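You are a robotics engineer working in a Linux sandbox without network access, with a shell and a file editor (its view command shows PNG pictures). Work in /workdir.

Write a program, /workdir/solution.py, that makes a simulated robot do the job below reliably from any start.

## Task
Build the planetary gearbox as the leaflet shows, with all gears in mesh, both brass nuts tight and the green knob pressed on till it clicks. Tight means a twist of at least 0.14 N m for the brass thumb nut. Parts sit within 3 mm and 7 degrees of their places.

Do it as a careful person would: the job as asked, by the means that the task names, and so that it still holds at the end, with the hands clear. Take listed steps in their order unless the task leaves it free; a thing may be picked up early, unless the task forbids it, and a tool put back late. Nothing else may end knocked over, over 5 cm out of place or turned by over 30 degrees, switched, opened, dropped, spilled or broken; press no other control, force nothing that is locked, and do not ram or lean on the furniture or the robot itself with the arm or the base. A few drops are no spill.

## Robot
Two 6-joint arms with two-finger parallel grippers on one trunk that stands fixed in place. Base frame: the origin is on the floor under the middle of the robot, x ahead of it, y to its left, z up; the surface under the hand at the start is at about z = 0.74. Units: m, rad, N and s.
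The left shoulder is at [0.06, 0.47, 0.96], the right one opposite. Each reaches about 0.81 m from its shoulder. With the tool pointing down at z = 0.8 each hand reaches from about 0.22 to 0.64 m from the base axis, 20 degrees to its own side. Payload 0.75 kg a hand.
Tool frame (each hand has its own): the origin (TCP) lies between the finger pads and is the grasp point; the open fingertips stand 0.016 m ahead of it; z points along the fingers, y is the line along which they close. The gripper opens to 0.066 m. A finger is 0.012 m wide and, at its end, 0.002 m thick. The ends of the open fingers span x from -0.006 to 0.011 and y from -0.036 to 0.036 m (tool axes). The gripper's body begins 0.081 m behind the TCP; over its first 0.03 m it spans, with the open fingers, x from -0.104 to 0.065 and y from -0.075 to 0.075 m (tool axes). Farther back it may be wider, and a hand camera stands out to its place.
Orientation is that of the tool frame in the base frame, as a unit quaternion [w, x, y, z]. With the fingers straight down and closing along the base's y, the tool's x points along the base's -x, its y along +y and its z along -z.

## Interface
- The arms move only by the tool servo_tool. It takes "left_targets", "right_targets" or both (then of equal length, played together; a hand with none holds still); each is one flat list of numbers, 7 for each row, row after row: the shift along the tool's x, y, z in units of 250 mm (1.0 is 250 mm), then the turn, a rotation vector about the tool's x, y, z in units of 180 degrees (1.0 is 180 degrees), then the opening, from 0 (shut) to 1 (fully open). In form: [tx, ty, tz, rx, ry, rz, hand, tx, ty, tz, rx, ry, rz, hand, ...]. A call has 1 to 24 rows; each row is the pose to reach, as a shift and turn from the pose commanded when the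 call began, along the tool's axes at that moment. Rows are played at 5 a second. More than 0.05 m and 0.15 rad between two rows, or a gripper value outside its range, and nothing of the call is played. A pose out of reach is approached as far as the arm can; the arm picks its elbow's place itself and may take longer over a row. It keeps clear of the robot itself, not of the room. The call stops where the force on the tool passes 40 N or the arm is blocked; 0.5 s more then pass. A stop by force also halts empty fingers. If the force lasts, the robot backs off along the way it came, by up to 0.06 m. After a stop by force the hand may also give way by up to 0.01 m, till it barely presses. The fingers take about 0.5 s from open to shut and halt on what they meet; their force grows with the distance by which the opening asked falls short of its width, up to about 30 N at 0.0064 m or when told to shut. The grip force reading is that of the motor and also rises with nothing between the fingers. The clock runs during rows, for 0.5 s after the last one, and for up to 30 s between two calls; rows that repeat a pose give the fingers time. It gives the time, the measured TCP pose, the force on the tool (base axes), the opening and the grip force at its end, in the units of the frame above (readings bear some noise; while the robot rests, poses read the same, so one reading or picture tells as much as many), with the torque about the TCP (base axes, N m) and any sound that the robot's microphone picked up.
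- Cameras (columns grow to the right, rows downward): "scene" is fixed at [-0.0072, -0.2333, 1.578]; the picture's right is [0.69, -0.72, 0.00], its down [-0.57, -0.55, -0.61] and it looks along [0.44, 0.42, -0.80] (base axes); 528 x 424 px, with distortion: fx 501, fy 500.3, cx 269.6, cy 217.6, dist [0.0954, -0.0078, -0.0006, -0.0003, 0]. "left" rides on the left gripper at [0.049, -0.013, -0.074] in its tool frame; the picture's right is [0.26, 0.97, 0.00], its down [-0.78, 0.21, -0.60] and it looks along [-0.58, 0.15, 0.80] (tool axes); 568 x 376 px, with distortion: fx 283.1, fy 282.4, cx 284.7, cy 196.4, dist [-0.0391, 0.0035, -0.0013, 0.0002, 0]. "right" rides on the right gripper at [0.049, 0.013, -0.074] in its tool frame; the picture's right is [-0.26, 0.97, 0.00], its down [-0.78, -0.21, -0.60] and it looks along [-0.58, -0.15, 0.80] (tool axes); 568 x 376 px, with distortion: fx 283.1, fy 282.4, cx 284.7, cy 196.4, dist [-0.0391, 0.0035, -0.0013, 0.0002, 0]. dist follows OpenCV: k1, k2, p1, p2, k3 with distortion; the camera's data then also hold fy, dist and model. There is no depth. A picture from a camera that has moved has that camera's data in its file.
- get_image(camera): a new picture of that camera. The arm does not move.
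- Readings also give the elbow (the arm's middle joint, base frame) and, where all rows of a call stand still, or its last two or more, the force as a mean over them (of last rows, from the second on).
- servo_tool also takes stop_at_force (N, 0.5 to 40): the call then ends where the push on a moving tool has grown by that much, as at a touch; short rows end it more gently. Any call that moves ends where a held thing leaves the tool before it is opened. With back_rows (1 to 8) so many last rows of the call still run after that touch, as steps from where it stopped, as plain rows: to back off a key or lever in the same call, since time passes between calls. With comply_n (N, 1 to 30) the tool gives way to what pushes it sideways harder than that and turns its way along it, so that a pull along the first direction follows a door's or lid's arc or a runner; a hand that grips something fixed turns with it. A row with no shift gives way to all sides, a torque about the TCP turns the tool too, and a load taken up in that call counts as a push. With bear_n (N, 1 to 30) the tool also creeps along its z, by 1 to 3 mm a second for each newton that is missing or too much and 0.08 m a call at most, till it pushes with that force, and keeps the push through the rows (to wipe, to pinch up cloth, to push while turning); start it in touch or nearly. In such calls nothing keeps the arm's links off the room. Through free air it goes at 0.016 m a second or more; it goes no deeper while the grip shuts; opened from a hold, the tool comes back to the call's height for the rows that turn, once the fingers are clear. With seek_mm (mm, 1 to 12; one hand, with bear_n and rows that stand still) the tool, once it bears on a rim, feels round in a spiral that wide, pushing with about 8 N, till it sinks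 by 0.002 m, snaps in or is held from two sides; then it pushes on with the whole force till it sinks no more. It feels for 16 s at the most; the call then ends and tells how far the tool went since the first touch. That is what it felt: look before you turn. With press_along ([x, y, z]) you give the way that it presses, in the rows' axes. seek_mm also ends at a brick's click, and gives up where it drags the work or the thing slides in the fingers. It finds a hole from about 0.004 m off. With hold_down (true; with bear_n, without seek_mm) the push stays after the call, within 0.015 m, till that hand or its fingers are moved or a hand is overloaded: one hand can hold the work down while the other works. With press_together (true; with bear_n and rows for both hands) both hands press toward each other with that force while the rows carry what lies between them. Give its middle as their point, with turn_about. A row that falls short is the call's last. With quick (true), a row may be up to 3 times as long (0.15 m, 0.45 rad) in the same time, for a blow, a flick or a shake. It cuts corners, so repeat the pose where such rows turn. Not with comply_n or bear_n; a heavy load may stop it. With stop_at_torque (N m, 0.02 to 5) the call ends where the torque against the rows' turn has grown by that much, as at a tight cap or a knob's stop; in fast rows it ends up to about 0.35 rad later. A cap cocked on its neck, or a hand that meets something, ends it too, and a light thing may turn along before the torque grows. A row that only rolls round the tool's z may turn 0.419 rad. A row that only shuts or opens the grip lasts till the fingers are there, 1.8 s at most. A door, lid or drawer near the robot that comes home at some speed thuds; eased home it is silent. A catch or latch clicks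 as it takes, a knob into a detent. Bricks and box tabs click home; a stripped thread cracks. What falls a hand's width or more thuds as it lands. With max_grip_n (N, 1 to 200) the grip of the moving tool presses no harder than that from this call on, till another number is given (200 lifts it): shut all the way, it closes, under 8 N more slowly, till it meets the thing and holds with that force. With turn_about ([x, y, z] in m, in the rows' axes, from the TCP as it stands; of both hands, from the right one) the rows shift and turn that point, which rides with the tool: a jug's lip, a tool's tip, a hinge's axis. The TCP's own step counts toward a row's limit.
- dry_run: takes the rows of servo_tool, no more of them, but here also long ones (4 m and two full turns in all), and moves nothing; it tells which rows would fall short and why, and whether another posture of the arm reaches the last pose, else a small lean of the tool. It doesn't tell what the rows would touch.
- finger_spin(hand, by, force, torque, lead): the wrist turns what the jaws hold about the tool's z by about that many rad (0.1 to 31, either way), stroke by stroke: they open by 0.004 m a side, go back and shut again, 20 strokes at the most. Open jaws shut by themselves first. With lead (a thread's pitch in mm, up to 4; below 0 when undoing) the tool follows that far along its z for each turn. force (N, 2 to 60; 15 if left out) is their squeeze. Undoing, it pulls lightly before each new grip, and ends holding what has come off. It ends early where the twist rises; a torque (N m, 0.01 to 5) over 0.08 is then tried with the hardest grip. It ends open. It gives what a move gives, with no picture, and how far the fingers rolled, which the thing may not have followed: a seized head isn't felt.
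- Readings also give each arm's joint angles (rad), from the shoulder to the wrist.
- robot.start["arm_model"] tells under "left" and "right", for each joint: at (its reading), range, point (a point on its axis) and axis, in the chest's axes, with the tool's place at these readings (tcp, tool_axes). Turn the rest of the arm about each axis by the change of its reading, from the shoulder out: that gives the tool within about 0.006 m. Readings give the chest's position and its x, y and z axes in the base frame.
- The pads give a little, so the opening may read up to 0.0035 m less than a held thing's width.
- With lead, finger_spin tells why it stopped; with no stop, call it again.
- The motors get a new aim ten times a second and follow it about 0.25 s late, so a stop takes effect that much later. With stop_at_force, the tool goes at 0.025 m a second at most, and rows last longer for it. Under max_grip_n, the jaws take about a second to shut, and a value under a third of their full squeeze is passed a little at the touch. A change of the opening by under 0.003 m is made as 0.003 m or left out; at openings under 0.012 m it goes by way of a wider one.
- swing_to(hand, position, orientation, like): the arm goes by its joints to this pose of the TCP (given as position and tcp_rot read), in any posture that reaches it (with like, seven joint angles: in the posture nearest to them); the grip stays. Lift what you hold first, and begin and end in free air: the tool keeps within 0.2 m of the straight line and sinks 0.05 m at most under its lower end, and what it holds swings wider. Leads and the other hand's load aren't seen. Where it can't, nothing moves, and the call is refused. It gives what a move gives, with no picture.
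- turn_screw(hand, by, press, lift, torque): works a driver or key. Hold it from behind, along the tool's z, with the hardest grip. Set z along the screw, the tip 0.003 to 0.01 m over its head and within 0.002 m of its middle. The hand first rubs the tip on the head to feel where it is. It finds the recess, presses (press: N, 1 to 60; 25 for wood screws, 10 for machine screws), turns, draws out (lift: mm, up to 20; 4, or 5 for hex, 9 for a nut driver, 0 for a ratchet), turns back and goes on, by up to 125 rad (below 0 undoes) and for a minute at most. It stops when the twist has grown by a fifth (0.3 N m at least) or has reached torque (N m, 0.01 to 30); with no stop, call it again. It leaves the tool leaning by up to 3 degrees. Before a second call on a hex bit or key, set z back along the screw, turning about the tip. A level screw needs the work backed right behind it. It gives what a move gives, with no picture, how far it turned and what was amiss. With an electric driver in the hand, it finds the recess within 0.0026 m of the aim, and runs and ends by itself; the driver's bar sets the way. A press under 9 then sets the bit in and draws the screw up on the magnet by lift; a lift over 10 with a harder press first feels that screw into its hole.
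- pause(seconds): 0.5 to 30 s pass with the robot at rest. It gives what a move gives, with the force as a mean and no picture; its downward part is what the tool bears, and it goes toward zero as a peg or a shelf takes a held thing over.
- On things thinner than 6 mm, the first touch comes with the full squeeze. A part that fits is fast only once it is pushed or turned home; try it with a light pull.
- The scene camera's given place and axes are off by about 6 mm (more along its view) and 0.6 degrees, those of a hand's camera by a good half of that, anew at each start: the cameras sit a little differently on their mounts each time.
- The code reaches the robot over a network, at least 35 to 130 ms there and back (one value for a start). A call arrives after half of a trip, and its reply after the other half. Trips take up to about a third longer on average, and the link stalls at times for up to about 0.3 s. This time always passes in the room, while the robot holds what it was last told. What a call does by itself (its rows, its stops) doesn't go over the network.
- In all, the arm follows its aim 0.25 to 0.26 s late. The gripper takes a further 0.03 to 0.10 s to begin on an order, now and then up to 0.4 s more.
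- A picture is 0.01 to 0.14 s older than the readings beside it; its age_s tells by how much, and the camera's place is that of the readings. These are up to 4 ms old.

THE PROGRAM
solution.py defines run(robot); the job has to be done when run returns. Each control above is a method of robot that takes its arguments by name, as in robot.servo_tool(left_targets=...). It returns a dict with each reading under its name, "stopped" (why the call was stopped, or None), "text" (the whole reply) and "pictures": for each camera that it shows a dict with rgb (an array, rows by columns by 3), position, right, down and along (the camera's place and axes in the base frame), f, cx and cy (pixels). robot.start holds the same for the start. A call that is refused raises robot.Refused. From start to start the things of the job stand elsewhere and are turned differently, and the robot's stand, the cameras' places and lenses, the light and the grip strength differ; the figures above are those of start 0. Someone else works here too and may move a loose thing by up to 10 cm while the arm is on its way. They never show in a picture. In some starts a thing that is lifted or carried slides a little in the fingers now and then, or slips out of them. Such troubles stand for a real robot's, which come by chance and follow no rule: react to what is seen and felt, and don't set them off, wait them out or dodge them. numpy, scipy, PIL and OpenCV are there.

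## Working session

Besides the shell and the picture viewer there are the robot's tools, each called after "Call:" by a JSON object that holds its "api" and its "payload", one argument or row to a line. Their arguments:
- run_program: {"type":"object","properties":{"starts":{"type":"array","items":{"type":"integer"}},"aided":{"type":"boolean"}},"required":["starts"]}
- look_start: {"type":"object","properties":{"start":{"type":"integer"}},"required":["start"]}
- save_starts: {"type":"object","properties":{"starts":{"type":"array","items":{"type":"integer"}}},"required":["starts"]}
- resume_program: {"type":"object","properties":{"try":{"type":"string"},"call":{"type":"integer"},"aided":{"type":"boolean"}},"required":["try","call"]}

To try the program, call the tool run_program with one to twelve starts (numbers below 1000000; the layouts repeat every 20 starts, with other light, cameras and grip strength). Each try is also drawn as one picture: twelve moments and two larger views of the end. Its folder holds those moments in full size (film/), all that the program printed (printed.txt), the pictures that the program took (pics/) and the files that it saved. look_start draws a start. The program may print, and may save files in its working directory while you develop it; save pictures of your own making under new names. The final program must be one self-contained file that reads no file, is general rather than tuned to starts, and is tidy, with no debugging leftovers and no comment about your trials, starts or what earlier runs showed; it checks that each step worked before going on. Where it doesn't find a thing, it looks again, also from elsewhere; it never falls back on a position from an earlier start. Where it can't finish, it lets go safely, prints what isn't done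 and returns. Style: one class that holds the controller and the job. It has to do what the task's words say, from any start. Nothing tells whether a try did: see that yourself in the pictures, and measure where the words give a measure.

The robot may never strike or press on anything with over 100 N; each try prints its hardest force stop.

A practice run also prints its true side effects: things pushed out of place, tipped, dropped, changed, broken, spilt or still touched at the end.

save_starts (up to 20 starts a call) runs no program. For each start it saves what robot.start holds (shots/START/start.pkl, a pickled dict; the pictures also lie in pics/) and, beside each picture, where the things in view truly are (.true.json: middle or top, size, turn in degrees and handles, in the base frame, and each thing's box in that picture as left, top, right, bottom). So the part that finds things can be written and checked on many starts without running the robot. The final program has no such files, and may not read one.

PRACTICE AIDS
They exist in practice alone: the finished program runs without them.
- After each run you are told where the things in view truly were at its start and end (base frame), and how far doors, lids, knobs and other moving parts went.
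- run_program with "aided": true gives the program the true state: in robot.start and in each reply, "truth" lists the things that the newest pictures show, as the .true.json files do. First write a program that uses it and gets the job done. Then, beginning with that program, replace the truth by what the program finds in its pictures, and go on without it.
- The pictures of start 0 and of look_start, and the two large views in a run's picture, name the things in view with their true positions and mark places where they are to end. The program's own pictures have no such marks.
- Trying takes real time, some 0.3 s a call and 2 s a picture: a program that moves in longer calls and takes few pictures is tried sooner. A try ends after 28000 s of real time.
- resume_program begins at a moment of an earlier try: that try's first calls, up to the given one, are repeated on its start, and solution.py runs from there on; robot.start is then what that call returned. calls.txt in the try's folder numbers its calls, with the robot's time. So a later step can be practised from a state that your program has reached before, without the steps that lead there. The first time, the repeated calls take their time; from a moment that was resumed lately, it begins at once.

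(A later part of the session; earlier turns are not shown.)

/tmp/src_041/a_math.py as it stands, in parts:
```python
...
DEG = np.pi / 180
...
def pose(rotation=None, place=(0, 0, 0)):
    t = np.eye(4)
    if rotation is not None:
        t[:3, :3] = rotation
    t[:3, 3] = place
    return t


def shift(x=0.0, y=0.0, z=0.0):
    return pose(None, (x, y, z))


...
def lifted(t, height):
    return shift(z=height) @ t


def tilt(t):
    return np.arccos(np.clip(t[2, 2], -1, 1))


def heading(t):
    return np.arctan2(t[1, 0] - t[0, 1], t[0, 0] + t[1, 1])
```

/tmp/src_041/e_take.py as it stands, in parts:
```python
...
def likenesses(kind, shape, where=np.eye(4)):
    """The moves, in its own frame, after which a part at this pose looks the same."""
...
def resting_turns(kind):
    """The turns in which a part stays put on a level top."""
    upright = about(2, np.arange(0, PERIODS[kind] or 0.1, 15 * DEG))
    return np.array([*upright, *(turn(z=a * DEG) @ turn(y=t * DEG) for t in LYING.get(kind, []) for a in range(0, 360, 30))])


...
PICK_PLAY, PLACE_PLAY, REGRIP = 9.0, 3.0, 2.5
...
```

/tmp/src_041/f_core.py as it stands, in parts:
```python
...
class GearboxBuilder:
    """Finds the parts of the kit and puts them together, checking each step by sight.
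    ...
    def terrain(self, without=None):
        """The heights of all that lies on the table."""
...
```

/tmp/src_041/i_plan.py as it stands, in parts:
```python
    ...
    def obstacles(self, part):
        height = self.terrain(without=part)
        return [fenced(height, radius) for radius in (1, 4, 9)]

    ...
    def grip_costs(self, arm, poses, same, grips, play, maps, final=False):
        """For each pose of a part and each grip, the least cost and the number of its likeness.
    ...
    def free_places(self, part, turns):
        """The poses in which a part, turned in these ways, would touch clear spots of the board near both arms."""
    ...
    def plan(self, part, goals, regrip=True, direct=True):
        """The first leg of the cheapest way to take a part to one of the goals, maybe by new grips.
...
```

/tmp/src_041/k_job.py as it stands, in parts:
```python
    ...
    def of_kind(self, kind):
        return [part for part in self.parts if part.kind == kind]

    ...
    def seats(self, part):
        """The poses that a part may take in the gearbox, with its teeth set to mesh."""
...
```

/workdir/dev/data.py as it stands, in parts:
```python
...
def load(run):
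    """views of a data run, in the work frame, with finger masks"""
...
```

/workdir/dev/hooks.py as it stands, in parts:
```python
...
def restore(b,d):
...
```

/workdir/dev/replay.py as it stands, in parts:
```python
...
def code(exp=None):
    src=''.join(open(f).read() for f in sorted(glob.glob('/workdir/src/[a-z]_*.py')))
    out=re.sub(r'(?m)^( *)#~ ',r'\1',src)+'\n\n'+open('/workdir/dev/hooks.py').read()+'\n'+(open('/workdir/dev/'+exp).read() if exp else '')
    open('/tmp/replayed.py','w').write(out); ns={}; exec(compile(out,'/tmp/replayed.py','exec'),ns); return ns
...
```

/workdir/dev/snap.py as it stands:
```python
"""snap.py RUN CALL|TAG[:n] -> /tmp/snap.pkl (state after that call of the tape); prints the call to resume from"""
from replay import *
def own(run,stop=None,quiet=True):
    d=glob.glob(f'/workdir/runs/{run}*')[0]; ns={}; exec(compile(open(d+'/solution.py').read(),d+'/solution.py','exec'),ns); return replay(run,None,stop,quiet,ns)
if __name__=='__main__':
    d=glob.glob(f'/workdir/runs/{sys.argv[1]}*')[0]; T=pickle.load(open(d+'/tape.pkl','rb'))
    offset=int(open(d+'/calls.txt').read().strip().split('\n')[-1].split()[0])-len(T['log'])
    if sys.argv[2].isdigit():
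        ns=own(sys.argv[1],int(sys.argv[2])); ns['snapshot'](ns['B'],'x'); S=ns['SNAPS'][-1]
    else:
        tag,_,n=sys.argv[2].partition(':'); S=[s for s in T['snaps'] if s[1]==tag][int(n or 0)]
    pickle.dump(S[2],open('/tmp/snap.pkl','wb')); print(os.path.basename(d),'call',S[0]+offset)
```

```bash
cd /workdir; grep -n "TROUBLE\|STOP\|MISSED" runs/041_start127/said.txt | head -20; python dev/snap.py 041_start127 trouble; cat > dev/t40.py <<'EOF'
from replay import *
import time
ns=code(); globals().update({k:v for k,v in ns.items() if k not in('run','print','draw')})
class R: start=pickle.load(open('runs/010_start100/tape.pkl','rb'))['start']
b=GearboxBuilder(R); restore(b,pickle.load(open('/tmp/snap.pkl','rb')))
for p in b.parts: print(p.kind,p.done,None if p.pose is None else p.pose[:3,3].round(), None if p.pose is None else round(tilt(p.pose)/DEG))
print([a.shoulder[:3,3].round() for a in b.arms])
c=b.of_kind('cover')[0]
t=time.time()
pl=b.free_places(c,resting_turns('cover')); print(len(pl),time.time()-t); print(np.unique(pl[:,:2,3].round(),axis=0))
maps=b.obstacles(c); grips=b.grips['cover']; here=likenesses('cover',c.shape,c.pose)
for arm in b.arms:
    costs,_=b.grip_costs(arm,c.pose[None],here,grips,PICK_PLAY,maps); print(arm.name,np.sort(costs[0])[:5], np.isfinite(costs).sum())
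leg=b.plan(c,lifted(b.seats(c),3)); print(leg and (leg.cost,leg.place[:3,3]))
h=b.terrain(); cv2.imwrite('v/a.png',np.clip((h[::-1,::-1].T+15)*5,0,255).astype(np.uint8))
EOF
PYTHONPATH=dev:$PYTHONPATH python dev/t40.py
```

```text
75:[123] MISSED nut err [18.  37.7  9.5] true [-139. -146.   -3.] tilt 0/32
182:[263] STOP left out of reach [-1.02  1.22  0.57  0.49  1.67  1.21] ['rm can: row 5 (row 5: joint 2 at its end (1 is at the shoulder); short by 0.008 m and 0.105 rad)']
184:[266] STOP left out of reach [-1.02  1.23  0.56  0.49  1.69  1.22] ['rm can: row 2 (row 2: joint 2 at its end (1 is at the shoulder); short by 0.002 m and 0.052 rad)']
546:[719] TROUBLE can't multiply sequence by non-int of type 'numpy.bool' Traceback (most recent call last):
559:[733] TROUBLE can't multiply sequence by non-int of type 'numpy.bool' Traceback (most recent call last):
572:[747] TROUBLE can't multiply sequence by non-int of type 'numpy.bool' Traceback (most recent call last):
585:[761] TROUBLE can't multiply sequence by non-int of type 'numpy.bool' Traceback (most recent call last):
598:[775] TROUBLE can't multiply sequence by non-int of type 'numpy.bool' Traceback (most recent call last):
611:[789] TROUBLE can't multiply sequence by non-int of type 'numpy.bool' Traceback (most recent call last):
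041_start127 call 719
bearing True [ 1. -0.  6.] 0
carrier True [ 0. -0.  7.] 0
axle True [-29.   7.  16.] 1
axle True [21. 22. 16.] 0
axle True [  9. -29.  16.] 0
planet True [-29.   7.  24.] 0
planet True [21. 22. 24.] 0
planet True [  9. -29.  24.] 0
ring True [ 1. -1. 24.] 0
sun True [ 0. -0. 17.] 0
cover False [  89. -217.    0.] 0
nut False [ -73. -137.   -0.] 0
nut False [-136. -146.   -8.] 31
knob False [-107. -258.    0.] 0
[array([-520.,  399.,  208.]), array([-529., -540.,  208.])]
235 0.22391390800476074
[[ -54. -204.]
 [ -48. -204.]
 [ -30. -192.]
 [ -30.  144.]
 [ -30.  150.]
 [ -30.  156.]
 [ -30.  180.]
 [ -30.  192.]
 [ -24. -186.]
 [ -24.  180.]
 [ -24.  186.]
 [ -18. -180.]
 [ -18.  138.]
 [ -18.  192.]
 [ -18.  198.]
 [ -12. -192.]
 [ -12. -174.]
 [ -12.  138.]
 [ -12.  180.]
 [  -6. -216.]
 [  -6. -192.]
 [  -6. -156.]
 [  -6. -150.]
 [  -6. -144.]
 [  -6.  180.]
 [  -6.  198.]
 [   0. -222.]
 [   0. -198.]
 [   0. -156.]
 [   0. -150.]
 [   0. -144.]
 [   0. -138.]
 [   0.  222.]
 [   6. -216.]
 [   6. -144.]
 [   6. -138.]
 [   6.  222.]
 [   6.  228.]
 [   6.  234.]
 [   6.  240.]
 [   6.  246.]
 [   6.  264.]
 [   6.  270.]
 [  12. -228.]
 [  12. -198.]
 [  12. -186.]
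 [  12. -138.]
 [  12.  138.]
 [  12.  144.]
 [  12.  150.]
 [  12.  156.]
 [  12.  186.]
 [  12.  228.]
 [  12.  264.]
 [  18. -192.]
 [  18. -138.]
 [  18.  144.]
 [  18.  156.]
 [  18.  180.]
 [  18.  186.]
 [  18.  228.]
 [  18.  270.]
 [  24. -246.]
 [  24. -240.]
 [  24. -234.]
 [  24. -222.]
 [  24. -186.]
 [  24.  144.]
 [  24.  186.]
 [  24.  192.]
 [  24.  198.]
 [  24.  204.]
 [  30. -186.]
 [  30. -180.]
 [  30.  144.]
 [  30.  186.]
 [  36. -270.]
 [  36. -264.]
 [  36. -222.]
 [  36. -180.]
 [  36. -162.]
 [  36. -156.]
 [  36. -150.]
 [  36.  186.]
 [  36.  270.]
 [  42. -270.]
 [  42. -264.]
 [  42. -228.]
 [  42. -204.]
 [  42. -162.]
 [  42. -156.]
 [  42. -144.]
 [  42. -138.]
 [  42.  180.]
 [  42.  186.]
 [  42.  228.]
 [  48. -264.]
 [  48. -222.]
 [  48. -150.]
 [  48. -144.]
 [  48.  228.]
 [  48.  240.]
 [  48.  258.]
 [  54. -270.]
 [  54. -264.]
 [  54. -222.]
 [  54. -204.]
 [  54. -144.]
 [  54.  144.]
 [  54.  150.]
 [  54.  156.]
 [  54.  222.]
 [  54.  228.]
 [  54.  234.]
 [  60. -270.]
 [  60. -198.]
 [  60. -186.]
 [  60. -144.]
 [  60.  174.]
 [  60.  186.]
 [  66. -246.]
 [  66. -240.]
 [  66. -228.]
 [  66. -192.]
 [  66. -186.]
 [  66. -180.]
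 [  66.  144.]
 [  66.  186.]
 [  66.  192.]
 [  66.  198.]
 [  66.  216.]
 [  66.  228.]
 [  72. -228.]
 [  72. -186.]
 [  72. -180.]
 [  72.  144.]
 [  72.  186.]
 [  78. -270.]
 [  78. -228.]
 [  78. -186.]
 [  78. -144.]
 [  78. -138.]
 [  78.  180.]
 [  78.  186.]
 [  84. -270.]
 [  84. -258.]
 [  84. -186.]
 [  84. -162.]
 [  84. -144.]
 [  84. -138.]
 [  84.  138.]
 [  84.  222.]
 [  90. -270.]
 [  90. -246.]
 [  90. -228.]
 [  90. -216.]
 [  90. -180.]
 [  90. -156.]
 [  90. -138.]
 [  90.  168.]
 [  90.  180.]
 [  90.  216.]
 [  90.  234.]
 [  90.  252.]
 [  90.  258.]]
left [inf inf inf inf inf] 0
right [2.04 2.12 2.16 2.16 2.17] 49
None
```

```bash
cd /workdir; cat summ.txt | cut -c1-220 | head -60; ls shots/7 shots/7/pics; cat shots/7/pics/*scene*.true.json | head -c 1500
```

```text
== 0 [0.364, 0.3291, 1.0814] [0.3532, -0.0168, 0.9629] [-0.0001, -0.0001, 0.96] [-0.0072 -0.2333  1.578 ] {'scene': ((424, 528, 3), 501.0), 'right': ((376, 568, 3), 283.1), 'left': ((376, 568, 3), 283.1)}
  black ball bearing       [0.417, 0.338, 0.756] loc -0.168 -0.063 yaw -141.0 tilt 0 [0.752, 0.76] [0.026, 0.026, 0.008]
  black gearbox housing    [0.48, 0.17, 0.779] loc 0.000 0.000 yaw -90.0 tilt 0 [0.752, 0.806] [0.15, 0.112, 0.054]
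  brass thumb nut          [0.336, 0.219, 0.746] loc -0.049 -0.144 yaw 175.0 tilt 0 [0.74, 0.753] [0.02, 0.02, 0.013]
  brass thumb nut          [0.352, -0.02, 0.758] loc 0.190 -0.128 yaw -16.0 tilt 0 [0.752, 0.765] [0.02, 0.02, 0.013]
  gearbox kit board        [0.48, 0.17, 0.75] loc 0.000 0.000 yaw -90.0 tilt 0 [0.74, 0.761] [0.64, 0.26, 0.021]
  green drive knob         [0.359, -0.086, 0.759] loc 0.256 -0.121 yaw -1.0 tilt 0 [0.752, 0.766] [0.032, 0.032, 0.014]
  grey ring gear           [0.542, 0.365, 0.759] loc -0.195 0.062 yaw -90.0 tilt 0 [0.752, 0.766] [0.143, 0.108, 0.014]
  orange planet gear       [0.333, 0.175, 0.753] loc -0.005 -0.147 yaw 175.0 tilt 22 [0.739, 0.766] [0.035, 0.035, 0.014]
  orange planet gear       [0.445, -0.005, 0.759] loc 0.175 -0.035 yaw -90.0 tilt 0 [0.752, 0.766] [0.035, 0.035, 0.014]
  orange planet gear       [0.445, -0.06, 0.759] loc 0.230 -0.035 yaw -90.0 tilt 0 [0.752, 0.766] [0.035, 0.035, 0.014]
  steel planet axle        [0.465, 0.373, 0.764] loc -0.203 -0.015 yaw -114.0 tilt 0 [0.752, 0.776] [0.01, 0.01, 0.024]
  steel planet axle        [0.354, 0.391, 0.764] loc -0.221 -0.126 yaw 77.0 tilt 0 [0.752, 0.776] [0.01, 0.01, 0.024]
  steel planet axle        [0.489, 0.478, 0.764] loc -0.308 0.009 yaw -87.0 tilt 0 [0.752, 0.776] [0.01, 0.01, 0.024]
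  teal planet carrier      [0.385, 0.493, 0.753] loc -0.323 -0.095 yaw -149.0 tilt 16 [0.732, 0.773] [0.07, 0.063, 0.017]
  white gearbox cover      [0.565, -0.018, 0.758] loc 0.188 0.085 yaw -117.0 tilt 0 [0.752, 0.765] [0.143, 0.108, 0.013]
  yellow sun gear          [0.441, -0.171, 0.762] loc 0.341 -0.039 yaw -170.0 tilt 30 [0.731, 0.792] [0.035, 0.035, 0.046]
== 1 [0.2813, 0.07, 1.0463] [0.3123, -0.1667, 1.0636] [0.0, -0.0, 0.9599] [0.1998 0.6618 1.8632] {'scene': ((424, 528, 3), 567.8), 'right': ((376, 568, 3), 283.1), 'left': ((376, 568, 3), 283.1)}
  black ball bearing       [0.539, 0.304, 0.744] loc -0.334 -0.041 yaw -107.0 tilt 0 [0.74, 0.748] [0.026, 0.026, 0.008]
  black gearbox housing    [0.58, -0.03, 0.779] loc 0.000 0.000 yaw -90.0 tilt 0 [0.752, 0.806] [0.15, 0.112, 0.054]
  brass thumb nut          [0.411, -0.056, 0.746] loc 0.026 -0.169 yaw 10.0 tilt 180 [0.74, 0.753] [0.02, 0.02, 0.013]
  brass thumb nut          [0.436, -0.247, 0.749] loc 0.217 -0.144 yaw -2.0 tilt 51 [0.737, 0.761] [0.02, 0.02, 0.013]
  gearbox kit board        [0.58, -0.03, 0.75] loc 0.000 0.000 yaw -90.0 tilt 0 [0.74, 0.761] [0.64, 0.26, 0.021]
  green drive knob         [0.434, -0.338, 0.753] loc 0.308 -0.146 yaw 147.0 tilt 24 [0.738, 0.768] [0.032, 0.032, 0.014]
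  grey ring gear           [0.634, 0.188, 0.759] loc -0.218 0.054 yaw 83.0 tilt 0 [0.752, 0.766] [0.143, 0.108, 0.014]
  orange planet gear       [0.459, -0.164, 0.759] loc 0.134 -0.121 yaw -11.0 tilt 0 [0.752, 0.766] [0.035, 0.035, 0.014]
  orange planet gear       [0.531, -0.195, 0.759] loc 0.165 -0.049 yaw -70.0 tilt 0 [0.752, 0.766] [0.035, 0.035, 0.014]
  orange planet gear       [0.542, -0.273, 0.759] loc 0.243 -0.038 yaw 85.0 tilt 0 [0.752, 0.766] [0.035, 0.035, 0.014]
  steel planet axle        [0.53, 0.09, 0.764] loc -0.120 -0.050 yaw -21.0 tilt 0 [0.752, 0.776] [0.01, 0.01, 0.024]
  steel planet axle        [0.426, -0.009, 0.745] loc -0.021 -0.154 yaw -88.0 tilt 90 [0.739, 0.751] [0.01, 0.01, 0.024]
  steel planet axle        [0.432, 0.041, 0.745] loc -0.071 -0.148 yaw 91.0 tilt 90 [0.739, 0.751] [0.01, 0.01, 0.024]
  teal planet carrier      [0.453, 0.267, 0.76] loc -0.297 -0.127 yaw 88.0 tilt 0 [0.752, 0.769] [0.07, 0.063, 0.017]
  white gearbox cover      [0.642, -0.225, 0.758] loc 0.195 0.062 yaw -90.0 tilt 0 [0.752, 0.765] [0.143, 0.108, 0.013]
  yellow sun gear          [0.507, -0.383, 0.763] loc 0.353 -0.073 yaw -83.0 tilt 0 [0.74, 0.786] [0.035, 0.035, 0.046]
== 2 [0.3962, 0.2357, 0.9993] [0.3405, -0.0961, 1.0125] [0.0001, 0.0, 0.9599] [-0.033  -0.3625  1.5985] {'scene': ((424, 528, 3), 512.1), 'right': ((376, 568, 3), 283.1), 'left': ((376, 568, 3), 283.1)}
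  black ball bearing       [0.39, 0.182, 0.756] loc -0.112 -0.040 yaw 21.0 tilt 0 [0.752, 0.76] 
  black gearbox housing    [0.43, 0.07, 0.779] loc 0.000 0.000 yaw -90.0 tilt 0 [0.752, 0.806] 
  brass thumb nut          [0.461, -0.043, 0.758] loc 0.113 0.031 yaw -172.0 tilt 0 [0.752, 0.765] 
  brass thumb nut          [0.281, -0.153, 0.746] loc 0.223 -0.149 yaw -102.0 tilt 0 [0.74, 0.753] 
  gearbox kit board        [0.43, 0.07, 0.75] loc 0.000 0.000 yaw -90.0 tilt 0 [0.74, 0.761] [0.64, 0.26, 0.021]
  green drive knob         [0.348, -0.211, 0.759] loc 0.281 -0.082 yaw 179.0 tilt 0 [0.752, 0.766] 
  grey ring gear           [0.484, 0.319, 0.759] loc -0.249 0.054 yaw -25.0 tilt 0 [0.752, 0.766] 
  orange planet gear       [0.294, 0.056, 0.756] loc 0.014 -0.136 yaw 142.0 tilt 43 [0.735, 0.778] 
  orange planet gear       [0.395, -0.105, 0.759] loc 0.175 -0.035 yaw -90.0 tilt 0 [0.752, 0.766] 
  orange planet gear       [0.395, -0.16, 0.759] loc 0.230 -0.035 yaw -90.0 tilt 0 [0.752, 0.766] 
  steel planet axle        [0.278, 0.216, 0.745] loc -0.146 -0.152 yaw -79.0 tilt 90 [0.738, 0.752] 
  steel planet axle        [0.395, 0.217, 0.764] loc -0.147 -0.035 yaw 73.0 tilt 0 [0.752, 0.776] 
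  steel planet axle        [0.441, 0.218, 0.764] loc -0.148 0.011 yaw -116.0 tilt 0 [0.752, 0.776] 
  teal planet carrier      [0.286, 0.288, 0.75] loc -0.218 -0.144 yaw 98.0 tilt 15 [0.732, 0.767] 
  white gearbox cover      [0.513, -0.151, 0.758] loc 0.221 0.083 yaw -16.0 tilt 0 [0.752, 0.765] 
  yellow sun gear          [0.382, -0.32, 0.753] loc 0.390 -0.048 yaw 171.0 tilt 117 [0.724, 0.783] 
== 3 [0.321, 0.1503, 1.0361] [0.3395, -0.1011, 0.9904] [0.0001, 0.0, 0.9599] [ 0.3085 -0.6975  1.3958] {'scene': ((424, 528, 3), 506.3), 'right': ((376, 568, 3), 283.1), 'left': ((376, 568, 3), 283.1)}
  black ball bearing       [0.295, 0.188, 0.752] loc -0.118 -0.135 yaw -175.0 tilt 51 [0.739, 0.765] 
  black gearbox housing    [0.43, 0.07, 0.779] loc 0.000 0.000 yaw -90.0 tilt 0 [0.752, 0.806] 
  brass thumb nut          [0.374, -0.042, 0.758] loc 0.112 -0.056 yaw 99.0 tilt 0 [0.752, 0.765] 
  brass thumb nut          [0.342, -0.149, 0.758] loc 0.219 -0.088 yaw -13.0 tilt 0 [0.752, 0.765] 
  gearbox kit board        [0.43, 0.07, 0.75] loc 0.000 0.000 yaw -90.0 tilt 0 [0.74, 0.761] [0.64, 0.26, 0.021]
  green drive knob         [0.282, -0.203, 0.747] loc 0.273 -0.148 yaw 146.0 tilt 0 [0.74, 0.754] 
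  grey ring gear           [0.511, 0.342, 0.759] loc -0.272 0.081 yaw 85.0 tilt 0 [0.752, 0.766] 
  orange planet gear       [0.285, 0.026, 0.753] loc 0.044 -0.145 yaw -158.0 tilt 24 [0.738, 0.769] 
shots/7:
pics
start.pkl

shots/7/pics:
000_left.json
000_left.png
000_left.true.json
000_right.json
000_right.png
000_right.true.json
000_scene.json
000_scene.png
000_scene.true.json
{"time_s": 0.0, "things": [{"name": "black ball bearing", "centre": [0.535, 0.215, 0.756], "size": [0.026, 0.026, 0.008], "yaw": -90.0, "tilt": 0, "foot_top_z": [0.752, 0.76], "box": [232, 157, 244, 169]}, {"name": "teal planet carrier", "centre": [0.468, 0.399, 0.752], "size": [0.07, 0.063, 0.017], "yaw": -138.0, "tilt": 19, "foot_top_z": [0.733, 0.77], "box": [172, 104, 202, 124]}, {"name": "steel planet axle", "centre": [0.434, 0.071, 0.745], "size": [0.01, 0.01, 0.024], "yaw": 142.0, "tilt": 89, "foot_top_z": [0.738, 0.752], "box": [204, 222, 213, 235]}, {"name": "orange planet gear", "centre": [0.545, -0.05, 0.759], "size": [0.035, 0.035, 0.014], "yaw": -90.0, "tilt": 0, "foot_top_z": [0.752, 0.766], "box": [270, 251, 289, 269]}, {"name": "steel planet axle", "centre": [0.461, 0.279, 0.764], "size": [0.01, 0.01, 0.024], "yaw": -37.0, "tilt": 0, "foot_top_z": [0.752, 0.776], "box": [195, 142, 201, 148]}, {"name": "orange planet gear", "centre": [0.55, -0.161, 0.759], "size": [0.035, 0.035, 0.014], "yaw": 156.0, "tilt": 0, "foot_top_z": [0.752, 0.766], "box": [292, 301, 313, 322]}, {"name": "steel planet axle", "centre": [0.534, 0.173, 0.764], "size": [0.01, 0.01, 0.024], "yaw": -5.0, "tilt": 0, "foot_top_z": [0.752, 0.776], "box": [240, 169, 246, 179]}, {"name": "orange planet gear", "centre": [0.49, -0.114, 0.759], "size": [0.035, 0.035, 0.014], "yaw": 42.0, "tilt": 0, "foot_top_z": [0.752,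 0.766], "box": [251, 287, 271, 307]}, {"name": "grey ring gear", "centre": [0.649
```

View /workdir/shots/7/pics/000_scene.png

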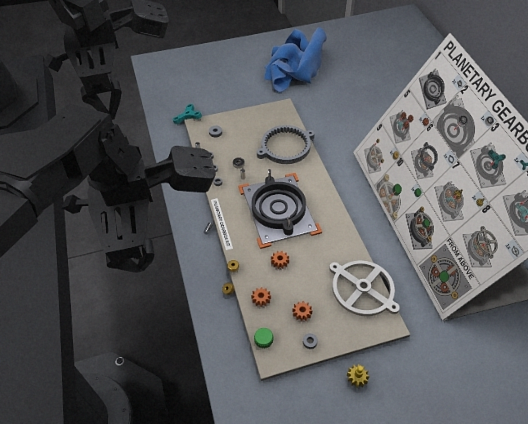

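```bash
cd /workdir; grep -A17 "^== 7 " summ.txt | cut -c1-120; sed -n 1,80p runs/041_start127/said.txt | cut -c1-200 | grep -n "found\|MISSED\|inspect"; sed -n 70,90p runs/041_start127/said.txt | cut -c1-200
```

```text
== 7 [0.3238, 0.1446, 1.0368] [0.3291, -0.1302, 1.0078] [-0.0002, -0.0001, 0.9598] [ 0.3889 -0.5302  1.5448] {'scene': (
  black ball bearing       [0.535, 0.215, 0.756] loc -0.145 -0.045 yaw -90.0 tilt 0 [0.752, 0.76] 
  black gearbox housing    [0.58, 0.07, 0.779] loc 0.000 0.000 yaw -90.0 tilt 0 [0.752, 0.806] 
  brass thumb nut          [0.459, -0.038, 0.758] loc 0.108 -0.121 yaw -10.0 tilt 0 [0.752, 0.765] 
  brass thumb nut          [0.441, -0.076, 0.749] loc 0.146 -0.139 yaw 91.0 tilt 33 [0.738, 0.761] 
  gearbox kit board        [0.58, 0.07, 0.75] loc 0.000 0.000 yaw -90.0 tilt 0 [0.74, 0.761] [0.64, 0.26, 0.021]
  green drive knob         [0.473, -0.188, 0.759] loc 0.258 -0.107 yaw -2.0 tilt 0 [0.752, 0.766] 
  grey ring gear           [0.649, 0.236, 0.759] loc -0.166 0.069 yaw 11.0 tilt 0 [0.752, 0.766] 
  orange planet gear       [0.545, -0.05, 0.759] loc 0.120 -0.035 yaw -90.0 tilt 0 [0.752, 0.766] 
  orange planet gear       [0.55, -0.161, 0.759] loc 0.231 -0.030 yaw 156.0 tilt 0 [0.752, 0.766] 
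  orange planet gear       [0.49, -0.114, 0.759] loc 0.184 -0.090 yaw 42.0 tilt 0 [0.752, 0.766] 
  steel planet axle        [0.434, 0.071, 0.745] loc -0.001 -0.146 yaw 142.0 tilt 89 [0.738, 0.752] 
  steel planet axle        [0.461, 0.279, 0.764] loc -0.209 -0.119 yaw -37.0 tilt 0 [0.752, 0.776] 
  steel planet axle        [0.534, 0.173, 0.764] loc -0.103 -0.046 yaw -5.0 tilt 0 [0.752, 0.776] 
  teal planet carrier      [0.468, 0.399, 0.752] loc -0.329 -0.112 yaw -138.0 tilt 19 [0.733, 0.77] 
  white gearbox cover      [0.669, -0.147, 0.758] loc 0.217 0.089 yaw -58.0 tilt 0 [0.752, 0.765] 
  yellow sun gear          [0.598, -0.29, 0.763] loc 0.360 0.018 yaw 154.0 tilt 0 [0.74, 0.786] 
== 8 [0.3651, 0.2042, 1.0338] [0.271, -0.1018, 1.0751] [0.0001, 0.0, 0.9601] [0.18   0.768  1.3916] {'scene': ((424, 528
4:[53] found cover 0.74 err [-0.1 -0.3  0.5] true [  89. -217.    6.] tilt 0/0
5:[53] found ring 0.66 err [ 0.1 -0.1  0. ] true [ 69. 166.   7.] tilt 0/0
6:[53] found carrier 0.66 err [-2.  12.3 -3.7] true [-112.  329.    0.] tilt 19/19
7:[53] found sun 0.58 err [-0.  -0.4  0. ] true [  18. -360.   11.] tilt 0/0
8:[53] found planet 0.67 err [ 0.  -0.5  0. ] true [ -35. -120.    7.] tilt 0/0
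9:[53] found planet 0.63 err [-0.1 -0.3  0. ] true [ -30. -231.    7.] tilt 0/0
10:[53] found planet 0.62 err [-0.2 -0.4  0. ] true [ -90. -184.    7.] tilt 0/0
11:[53] found knob 0.70 err [ 0.3 -0.7  0. ] true [-107. -258.    7.] tilt 0/0
12:[53] found nut 0.68 err [ 0.3 -0.5  0.5] true [-121. -108.    6.] tilt 0/0
13:[53] found nut 0.62 err [-0.2 -0.7  0.2] true [-139. -146.   -3.] tilt 31/33
14:[53] found bearing 0.55 err [ 0.1 -0.5 -0. ] true [-45. 145.   4.] tilt 0/0
15:[53] found axle 0.59 err [ 0.   0.2 -0. ] true [-119.  209.   12.] tilt 0/0
16:[53] found axle 0.58 err [-0.1  0.1 -0. ] true [-46. 103.  12.] tilt 0/0
17:[53] found axle 0.39 err [-0.2 -0.2  0. ] true [-146.    1.   -7.] tilt 90/89
18:[53] SNAP found
19:[57]   inspect bearing [0.55 0.59 0.03] err [ 0.1 -0.  -0.8] true [-45. 145.   4.] tilt 3/0
38:[85]   inspect bearing [0.55 0.58 0.22] err [-0.3 -0.  -0. ] true [-108.  -72.    4.] tilt 3/0
75:[123] MISSED nut err [18.  37.7  9.5] true [-139. -146.   -3.] tilt 0/32
76:[128]   inspect nut [0.02 0.03] err [12.8 39.5 10.6] true [-139. -146.   -3.] tilt 9/32
77:[144]   inspect nut [0.46 0.49] err [0.7 0.3 1.8] true [ -73. -137.    6.] tilt 4/0
78:[148]   inspect carrier [0.63 0.66] err [-2.1 12.5 -3.7] true [-112.  329.    0.] tilt 19/19
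[119]    in [-0.41  0.16] 3.08 -0.00 tilt 0.87 F 4.54 3
[119] SNAP in bearing
[123]   sees bearing 0.82 268 err [ 0.6 -0.1  2.5] true [ 0.  0. 10.] tilt 2/0
[123]   left 0.44 2.56 2.00 err [ 0.6 -0.1  2.5] true [ 0.  0. 10.] tilt 2/0
[123] SNAP bearing
[123] MISSED nut err [18.  37.7  9.5] true [-139. -146.   -3.] tilt 0/32
[128]   inspect nut [0.02 0.03] err [12.8 39.5 10.6] true [-139. -146.   -3.] tilt 9/32
[144]   inspect nut [0.46 0.49] err [0.7 0.3 1.8] true [ -73. -137.    6.] tilt 4/0
[148]   inspect carrier [0.63 0.66] err [-2.1 12.5 -3.7] true [-112.  329.    0.] tilt 19/19
[148] == carrier left 1.35 0.32 True [ -8.57 -14.85   9.65]
[150]   sees carrier 0.56 353 err [-2.1 12.5 -3.7] true [-112.  329.    0.] tilt 19/19
[152]   sees carrier 0.54 373 err [-2.1 12.5 -3.7] true [-112.  329.    0.] tilt 19/19
[153]    reach [-1.    0.99] 7.07 0.13
[154]    reach [-0.97 -0.04] 4.21 0.35
[155]    reach [0.27 0.8 ] 1.40 -0.63
[156]    reach [-1.26  0.23] 1.30 -0.41
[157]    reach [-0.46  0.86] 0.40 0.02
[158]   sees carrier 0.49 399 err [-2.1 12.5 -3.6] true [-112.  329.    0.] tilt 19/19
[158]   at [-0.63  0.12 -0.5  -0.01  0.31 -0.11]
[159]   shut 16.00 16 [-0.74  0.02 -0.28 -0.    0.31 -0.09]
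[161]   sees carrier 0.52 355 err [-2.8 11.8 -3.1] true [-111.  329.   26.] tilt 19/19
```

```bash
cd /workdir; cat src/f_core.py src/h_look.py
```

```text
# ---------------------------------------------------------------- the controller and the job

KIT = ("bearing", "carrier", "axle", "axle", "axle", "planet", "planet", "planet",
       "ring", "sun", "cover", "nut", "nut", "knob")
ARM_DOUBT = np.r_[10, 10, 6, 0.015, 0.008, 0.008, 0.04, 0.04, 0.04, [0.6] * 3, [0.006] * 3, np.zeros(6)]
PLAY_DOUBT = np.array([0.45, 0.45, 0.45, 0.002, 0.002, 0.002])


class GearboxBuilder:
    """Finds the parts of the kit and puts them together, checking each step by sight.

    One Kalman filter holds the errors of both arms (the shoulder's place, the joints' zeros,
    the hand's seat, the play of the moment) and of each part's pose, in the hand or on the table.
    """

    def __init__(self, robot):
        self.robot = robot
        self.board = Record(kind="board", shape=make_shape(board_layers(), 0.5, 1.5), pose=np.eye(4))
        self.ground = bare_ground(self.board.shape)
        self.shapes = {kind: make_shape(layers) for kind, layers in
                       dict(part_layers(), housing=housing_layers()).items()}
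        for shape in self.shapes.values():
            shape.cloud = surface_points(shape)
            shape.sparse = thinned(shape.cloud, 3)
        self.shapes["streak"].cloud = self.shapes["axle"].cloud
        self.grips = {kind: make_grips(kind, self.shapes[kind]) for kind in SITES}
        self.arms = [Record(name=name, side=side, origin=np.array([60, side * 470, 960]), slot=21 * k,
                            shoulder=np.eye(4), zeros=np.zeros(6), seat=np.eye(4), play=np.zeros(6),
                            q=None, aim=None, bias=np.zeros((2, 6)), order=WIDE, drag=4.3, held=None, parked=False)
                     for k, (name, side) in enumerate((("left", 1), ("right", -1)))]
        self.housing, *self.parts = (
            Record(kind=kind, shape=self.shapes[kind], slot=42 + 6 * k, pose=None, arm=None, grip=None,
                   parent=None, done=False, pushed=False, idling=False, left=THREAD, last=None, score=0.0,
                   missed=0, searches=0)
            for k, kind in enumerate(("housing",) + KIT))
        self.spread = np.diag(np.r_[ARM_DOUBT, ARM_DOUBT, np.zeros(6 * len(KIT) + 6)] ** 2)
        self.put(self.housing, np.eye(4), (1, 1, 0.05, 0.001, 0.001, 0.015))
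        self.clicked, self.blanks, self.misgrips, self.setbacks, self.intent = False, [], [], [], None
        self.note(robot.start)

    # ------------------------------------------------------------ what is known

    def listen(self, reply):
        self.clicked |= any(word in str(reply.get("heard")) for word in ("snap", "click"))
        #~ if reply.get("heard"): say("HEARD", reply["heard"])
        return reply

    def note(self, reply):
        """Takes in the readings of a reply."""
        self.listen(reply)
        for arm in self.arms:
            w, x, y, z = reply[arm.name + "_tcp_rot"]
            place = 1000 * np.array(reply[arm.name + "_position"]) - arm.origin
            tool = pose(Rotation.from_quat([x, y, z, w]).as_matrix(), place)
            moved = np.full(6, 1e3) if arm.q is None else gap(forward(arm.q), tool)
            kept = 0.93 * np.exp(-np.linalg.norm(moved[:3]) / 120 - np.linalg.norm(moved[3:]) / 0.5)
            play = slice(arm.slot + 15, arm.slot + 21)
            self.spread[play] *= kept
            self.spread[:, play] *= kept
            self.spread[play, play] += np.diag(PLAY_DOUBT ** 2) * (1 - kept * kept)
            arm.q, arm.play = backward(tool), kept * arm.play
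            arm.opening, arm.posture = 1000 * reply[arm.name + "_width"], reply[arm.name + "_joint angles"]
            arm.twist = reply[arm.name + "_wrist_torque"][2]
            arm.force = (reply.get(arm.name + "_mean force") or reply[arm.name + "_contact_force"])[2]
            if arm.held:
                arm.held.pose = self.hand(arm) @ arm.held.grip
        return reply

    def hand(self, arm, q=None):
        """The true pose of a hand at its present joint readings, or at these."""
        return arm.shoulder @ forward((arm.q if q is None else q) + arm.zeros) @ TIP @ arm.seat @ step(arm.play)

    def joints(self, arm, hand):
        """The joint readings that put a hand at these poses."""
        return backward(inv(arm.shoulder) @ hand @ inv(TIP @ arm.seat @ step(arm.play))) - arm.zeros

    def hand_slopes(self, arm):
        slopes = np.zeros((6, len(self.spread)))
        slopes[:, arm.slot:arm.slot + 21] = np.c_[np.r_[self.hand(arm)[:3, :3].T, np.zeros((3, 3))],
                                                  jacobian(arm.q + arm.zeros), np.eye(6), np.eye(6)]
        return slopes

    def own_slopes(self, part):
        return np.eye(6, len(self.spread), part.slot)

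    def part_slopes(self, part):
        slopes = self.own_slopes(part)
        return slopes + adjoint(part.grip) @ self.hand_slopes(part.arm) if part.arm else slopes

    def doubt(self, slopes):
        return np.sqrt(np.abs(np.diag(slopes @ self.spread @ slopes.T)))

    def absorb(self, slopes, pull, info):
        """Updates the filter with a pull on the quantities that the slopes stand for."""
        gain = self.spread @ slopes.T
        change = gain @ pull
        self.spread -= gain @ np.linalg.solve(np.eye(len(pull)) + info @ slopes @ gain, info) @ gain.T
        self.spread = (self.spread + self.spread.T) / 2
        for arm in self.arms:
            own = change[arm.slot:arm.slot + 21]
            arm.shoulder = shift(*own[:3]) @ arm.shoulder
            arm.zeros, arm.seat, arm.play = arm.zeros + own[3:9], arm.seat @ step(own[9:15]), arm.play + own[15:]
        for part in self.known():
            own = step(change[part.slot:part.slot + 6])
            if part.arm:
                part.grip = part.grip @ own
            part.pose = self.hand(part.arm) @ part.grip if part.arm else part.pose @ own

    def learn(self, slopes, off, sigma):
        """Updates the filter with a direct measurement."""
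        info = np.diag(np.broadcast_to(sigma, len(off)).astype(float) ** -2)
        self.absorb(slopes, np.linalg.solve(np.eye(len(off)) + info @ slopes @ self.spread @ slopes.T,
                                            info @ off), info)

    def loosen(self, part, sigma, frame=None):
        """Adds doubt about the pose of a part and all that it bears, along its axes or a frame's."""
        into = np.zeros((len(self.spread), 6))
        for other in self.parts + [self.housing]:
            bearer = other
            while bearer and bearer is not part:
                bearer = bearer.parent
            if bearer:
                into[other.slot:other.slot + 6] = adjoint(inv(part.pose if frame is None else frame) @ other.pose)
        self.spread += into * np.square(sigma) @ into.T

    def put(self, part, where, sigma):
        """Gives a part a new pose and forgets its old one."""
        own = slice(part.slot, part.slot + 6)
        self.spread[own], self.spread[:, own], part.pose = 0, 0, where
        part.shape = shape_at(self.shapes, part.kind, where)
        self.loosen(part, sigma)

    def attach(self, arm, part, width):
        """Lets a part ride with the hand that has just shut on it."""
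        part.grip, part.width = inv(self.hand(arm)) @ part.pose, width
        self.rebase(part, -adjoint(part.grip) @ self.hand_slopes(arm))
        part.arm, part.parent, part.shape, arm.held = arm, None, self.shapes[part.kind], part

    def detach(self, arm):
        part = arm.held
        self.rebase(part, adjoint(part.grip) @ self.hand_slopes(arm))
        part.arm, part.shape, arm.held = None, shape_at(self.shapes, part.kind, part.pose), None
        return part

    def forget(self, part):
        part.last, part.pose, part.parent = carry(part.pose, part.shape.middle), None, None

    def reframe(self, part, likeness):
        """Moves a part's frame to one in which it looks the same."""
        self.rebase(part, (adjoint(likeness) - np.eye(6)) @ self.own_slopes(part))
        part.pose = part.pose @ likeness
        if part.arm:
            part.grip = part.grip @ likeness

    def rebase(self, part, slopes):
        change = np.eye(len(self.spread))
        change[part.slot:part.slot + 6] += slopes
        self.spread = change @ self.spread @ change.T

    def pin(self, part, where, sigma, parent=None):
        """Takes a part to be at a pose, within sigma along its axes; a parent carries that pose."""
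        slopes = self.part_slopes(part)
        if parent:
            slopes = slopes - adjoint(inv(parent.pose) @ part.pose) @ self.part_slopes(parent)
        self.learn(slopes, gap(part.pose, where), sigma)

    def faint(self, part):
        """Tells if a part shows only as a gleam, as a lying axle does."""
        return part.shape is self.shapes["streak"]

    def known(self):
        return [part for part in [self.housing] + self.parts if part.pose is not None]

    def terrain(self, without=None):
        """The heights of all that lies on the table."""
        height = self.ground.copy()
        for part in self.known():
            if not part.arm and part is not without:
                points = carry(part.pose, part.shape.cloud)
                np.maximum.at(height.reshape(-1), ground_cell(points), points[:, 2])
        return height

    # ------------------------------------------------------------ looking

    def picture(self, arm):
        view = make_view(self.listen(self.robot.get_image(camera=arm.name))["pictures"][arm.name])
        view.arm, view.opening, view.gain = arm, arm.opening, arm.gain
        view.pose = self.hand(arm) @ arm.mount
        view.fingers = finger_planes(arm.mount, arm.opening)
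        #~ VIEWS.append(view)
        return view

    def scene(self):
        return [self.board] + self.known()

    def in_sight(self, view, body, farthest=420):
        if self.faint(body) and unit(view.pose[:3, 3] - body.pose[:3, 3])[2] < 0.75:
            return False
        points = carry(inv(view.pose) @ body.pose, body.shape.sparse)
        return ((points[:, 2] > 20) & (points[:, 2] < farthest) & inside(view, project(view, points))).mean() > 0.1

    def match(self, view):
        """Fits the camera and the known parts to a picture; notes how well each part agrees."""
        arm = view.arm
        bodies = [part for part in self.known() if self.in_sight(view, part)]
        scene, scores = self.scene(), {}
        for _ in range(2):
            slopes = np.vstack([adjoint(arm.mount) @ self.hand_slopes(arm)] + [self.part_slopes(b) for b in bodies])
            spread = slopes @ self.spread @ slopes.T
            free, view.pose = [view] + bodies, self.hand(arm) @ arm.mount
            before = [thing.pose for thing in free]
            blur = max([np.sqrt(np.trace(spread[:3, :3])) / 150 + np.sqrt(np.trace(spread[3:6, 3:6]))]
                       + [np.sqrt(np.trace(spread[k:k + 3, k:k + 3])) / np.linalg.norm(b.pose[:3, 3] - view.pose[:3, 3])
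                          for k, b in zip(range(6, 999, 6), bodies)]) * view.focal[0]
            reaches = (12, 6, 3) if blur > 4 else (6, 3)
            noise = block_diag(np.zeros((6, 6)), *(sighting_doubt(view, body) for body in bodies))
            pull, info, sets = fit([view], [self.board] + bodies, scene, free, spread + noise, reaches)
            scores.update({id(e.body): (agreement(e), len(e.uv)) for e in sets})
            for thing, where in zip(free, before):
                thing.pose = where
            good = [b for b in bodies if scores.get(id(b), (1, 0))[0] > 0.17]
            if len(good) == len(bodies):
                break
            bodies = good
        self.absorb(slopes, pull, np.linalg.solve(np.eye(len(pull)) + info @ noise, info))
        view.pose, view.scores = self.hand(arm) @ arm.mount, scores
        #~ view.sets = sets
        for part in self.parts:
            score, count = scores.get(id(part), (0, 0))
            if count > 15:
                part.missed = part.missed + 1 if score < 0.17 else 0
        return view

    def look(self, arm):
        return self.match(self.picture(arm))

    def balance(self, view):
        """Takes the camera's colour cast from the bare board."""
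        uv = np.stack(np.meshgrid(*(np.arange(10, n, 16) for n in view.size)), -1).reshape(-1, 2)
        _, _, paint, light = cast(view, rays(view, uv), self.scene())
        bare = (paint == list(PAINTS).index("wood")) & (light > 0.9)
        if bare.sum() > 30:
            view.gain = np.median(view.image[uv[bare, 1], uv[bare, 0]], 0) / PAINTS["wood"]

    def find_board(self):
        """Finds the board roughly in the fixed camera's picture, which sets the work frame."""
        view = make_view(self.robot.get_image(camera="scene")["pictures"]["scene"])
        in_base, middle = view.pose, shift(500, 50, 752)
        view.pose, scene = inv(middle) @ in_base, self.scene()
        sets = [expected_edges(view, body, scene, 200) for body in scene]
        offsets = np.stack(np.meshgrid(np.arange(-180, 181, 3), np.arange(-210, 211, 3), [0]), -1).reshape(-1, 3)
        view.pose = shift(*-offsets[sweep(sets, offsets, 1.2).argmax()]) @ view.pose
        self.balance(view)
        spread = np.diag([8, 8, 8, 0.015, 0.015, 0.015]) ** 2
        sets = fit([view], scene, scene, [view], spread, (5, 3))[2]
        found = in_base @ inv(view.pose)
        middle = shift(*found[:2, 3], 752) @ turn(z=heading(found))
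        for arm in self.arms:
            arm.shoulder = inv(middle) @ shift(*arm.origin)
        #~ say("board", middle[:3, 3], heading(found), found[2, 3], [round(agreement(e), 2) for e in sets]); view.sets = sets; VIEWS.append(view)
        return view

    def viewpoint(self, arm, point, distance, shun=()):
        """The handiest pose from which a hand's camera sees a point, and its cost.

        It keeps away from the directions to shun.
        """
        turns = (about(2, np.arange(0, 360, 10) * DEG)[:, None] @ DOWN
                 @ about(1, np.arange(-40, 41, 8) * DEG)).reshape(-1, 4, 4)
        spot = np.array([49 - 0.45 * distance, 0, 0.89 * distance - 90])
        hands = shift(*point) @ turns @ shift(*-spot)
        q = self.joints(arm, hands)
        sight = unit(point - (hands @ arm.mount)[:, :3, 3])
        cost = strain(q) + 3 * (1 + sight[:, 2]) + 0.12 * np.abs(q - arm.q).max(1)
        for direction in shun:
            cost += 1.5 * np.exp(-((sight - direction) ** 2).sum(1) / 0.12)
        k = np.flatnonzero(np.isfinite(cost))
        cost[k] += np.clip(12 - clearance(hands[k], np.vstack(hand_skin(WIDE)), fenced(self.terrain(), 10)), 0, 99)
        return hands[cost.argmin()], cost.min()

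    def calibrate(self, arm):
        """Finds the camera's place in the hand from the fingers, and the arm's from the board."""
        given = make_view(self.robot.start["pictures"][arm.name]).pose
        start = self.robot.start
        w, x, y, z = start[arm.name + "_tcp_rot"]
        tool = pose(Rotation.from_quat([x, y, z, w]).as_matrix(), 1000 * np.array(start[arm.name + "_position"]))
        arm.mount, arm.gain = inv(tool @ TIP) @ given, np.ones(3)
        self.travel(arm, self.viewpoint(arm, (0, 40 * arm.side, 0), 270)[0], 22)
        views = []
        for opening in (22, 36, 50, WIDE):
            self.set_opening(arm, opening)
            views.append(self.picture(arm))
        arm.mount = fit_mount(views, arm.mount)
        view = views[-1]
        view.fingers = finger_planes(arm.mount, view.opening)
        guess, scene, trials = self.hand(arm) @ arm.mount, self.scene(), []
        view.pose = guess
        self.balance(view)
        for roll in (-5, -2, 2, 5):
            view.pose = guess @ turn(z=roll * DEG)
            slide = best_slide([expected_edges(view, body, scene, 200) for body in scene], 60, 3)
            view.pose = view.pose @ turn(slide[1] / view.focal[1], -slide[0] / view.focal[0])
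            for reaches, most in (((12, 6), 6), ((4,), 4)):
                sets = fit([view], scene, scene, [view], np.diag([most] * 3 + [most / 150] * 3) ** 2, reaches, 200)[2]
            trials.append((sum(agreement(e) * len(e.uv) for e in sets), view.pose))
        view.pose = max(trials, key=lambda trial: trial[0])[1]
        self.balance(view)
        arm.gain = view.gain
        for _ in range(2):
            self.learn(adjoint(arm.mount) @ self.hand_slopes(arm), gap(self.hand(arm) @ arm.mount, view.pose),
                       np.repeat([3, 0.015], 3))
        #~ say("calib", arm.name, [round(t[0]) for t in trials], gap(guess, view.pose) * [1, 1, 1, 57, 57, 57], arm.mount[:3, 3], arm.gain)
        return self.match(view)

    def survey(self, arm, distance=235):
        """Pictures of an arm's own half of the table, from above."""
        views = []
        for x, y in ((-130, 30), (-130, 180), (-130, 330), (10, 340), (10, 190), (-50, 260), (-50, 110)):
            self.travel(arm, self.viewpoint(arm, (x, y * arm.side, 0), distance)[0], WIDE)
            views.append(self.look(arm))
        return views
```

```bash
cd /workdir; cat > dev/t40.py <<'EOF'
from replay import *
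import time
ns=code(); globals().update({k:v for k,v in ns.items() if k not in('run','print','draw')})
class R: start=pickle.load(open('runs/010_start100/tape.pkl','rb'))['start']
b=GearboxBuilder(R); restore(b,pickle.load(open('/tmp/snap.pkl','rb')))
c=b.of_kind('cover')[0]; n=b.of_kind('nut')[0]
n.pose=shift(-121,-108,0)
S=[a.shoulder.copy() for a in b.arms]
for dx,dy in ((0,0),(-10,0),(0,10),(-10,10),(-20,20),(0,-10),(-10,-10),(10,0)):
    for a,s in zip(b.arms,S): a.shoulder=shift(dx,dy)@s
    t=time.time(); leg=b.plan(c,lifted(b.seats(c),3)); print(dx,dy,leg and (leg.arm.name,round(leg.cost,1),leg.final,leg.place[:3,3].round(),round(heading(leg.place)/DEG)),round(time.time()-t,1))
EOF
PYTHONPATH=dev:$PYTHONPATH python dev/t40.py; grep -h "^\[.*\] board" runs/0[34]*/said.txt | awk '{print $2,$3,$4,$5,$6,$7}' | head -50; grep -n "== cover\|place" runs/035_start107/said.txt | tail -12
```

```text
0 0 ('right', np.float64(10.6), False, array([ -60., -144.,    1.]), 30) 3.1
-10 0 ('right', np.float64(11.4), False, array([ -60., -144.,    1.]), 30) 2.8
0 10 ('right', np.float64(11.3), False, array([ -60., -144.,    1.]), 30) 3.0
-10 10 ('right', np.float64(13.5), False, array([ -60., -144.,    1.]), 30) 2.8
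-20 20 ('right', np.float64(17.9), False, array([ -60., -144.,    1.]), 135) 2.8
0 -10 ('right', np.float64(10.5), False, array([ -60., -144.,    1.]), 30) 3.0
-10 -10 ('right', np.float64(11.0), False, array([ -60., -144.,    1.]), 30) 2.8
10 0 ('right', np.float64(10.3), False, array([ -60., -144.,    1.]), 30) 3.3
board [583.58 -29.4 752. ] 0.00
board [418.22 81.3 752. ] 0.00
board [427.74 70.35 752. ] 0.00
board [583.38 115.33 752. ] -0.00
board [519.47 67.96 752. ] 0.00
board [583.64 -29.33 752. ] 0.00
board [418.2 81.29 752. ] 0.00
board [427.78 70.58 752. ] 0.00
board [518.05 -41.39 752. ] -0.01
board [583.37 115.35 752. ] -0.00
board [584.76 73.33 752. ] -0.01
board [431.6 14.22 752. ] -0.00
board [482.86 28.71 752. ] 0.00
board [583.57 -29.5 752. ] 0.00
board [427.62 69.92 752. ] 0.00
board [482.53 28.05 752. ] -0.00
board [532.99 109.04 752. ] 0.00
board [485.51 -22.6 752. ] 0.01
board [420.07 122.27 752. ] 0.00
board [523.82 171.34 752. ] 0.01
board [523.27 133.07 752. ] 0.00
board [583.49 -29.58 752. ] 0.00
board [523.84 171.33 752. ] 0.01
board [418.89 66.25 752. ] 0.00
board [484.5 112.58 752. ] 0.01
board [429.68 51.91 752. ] 0.01
board [477.58 150.49 752. ] -0.01
board [516.47 72.74 752. ] 0.01
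board [528.27 73.91 752. ] 0.00
board [433.28 167.2 752. ] 0.01
board [432.75 59.4 752. ] 0.00
board [429.03 67.84 752. ] -0.00
board [585.56 111.2 752. ] -0.00
board [563.16 57.49 752. ] 0.00
board [428.34 22.98 752. ] 0.01
board [485.38 9.07 752. ] 0.00
board [531.63 112.21 752. ] -0.00
board [563.16 57.5 752. ] 0.00
board [485.37 9.11 752. ] 0.00
board [437.46 162.14 752. ] 0.01
board [450.02 76.1 752. ] 0.02
board [584.2 120.17 752. ] -0.01
board [430.3 29.03 752. ] 0.00
board [431.65 119.31 752. ] -0.00
board [530.18 115.17 752. ] -0.00
505:[639]   place 0.17 True [-27.72  10.56  26.04] 19.42
548:[691]   place 1.23 True [ 0.61 -0.49 25.94] 30.08
605:[756]   place 2.95 False [-96. -72.   1.] 20.41
628:[789]   place 0.21 True [ 0.8  -0.73 17.94] 25.26
654:[822] == cover right 35.00 10.60 False [-28.5  -41.7    4.18]
668:[837]   place 7.06 False [ -60. -144.    1.] 34.39
675:[850] == cover left 35.00 4.32 True [41.7  28.5   4.18]
688:[865]   place 0.48 True [ 0.37 -0.66 40.97] 35.01
734:[918]   place 0.21 True [ 0.58 61.5  53.21] 25.12
861:[1165]   place 0.86 True [ -0.78 -61.3   53.3 ] 39.04
1117:[1612]   place 2.97 False [-108.  -72.    1.] 21.15
1135:[1641]   place 0.24 True [-0.11  0.   56.85] 25.87
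```

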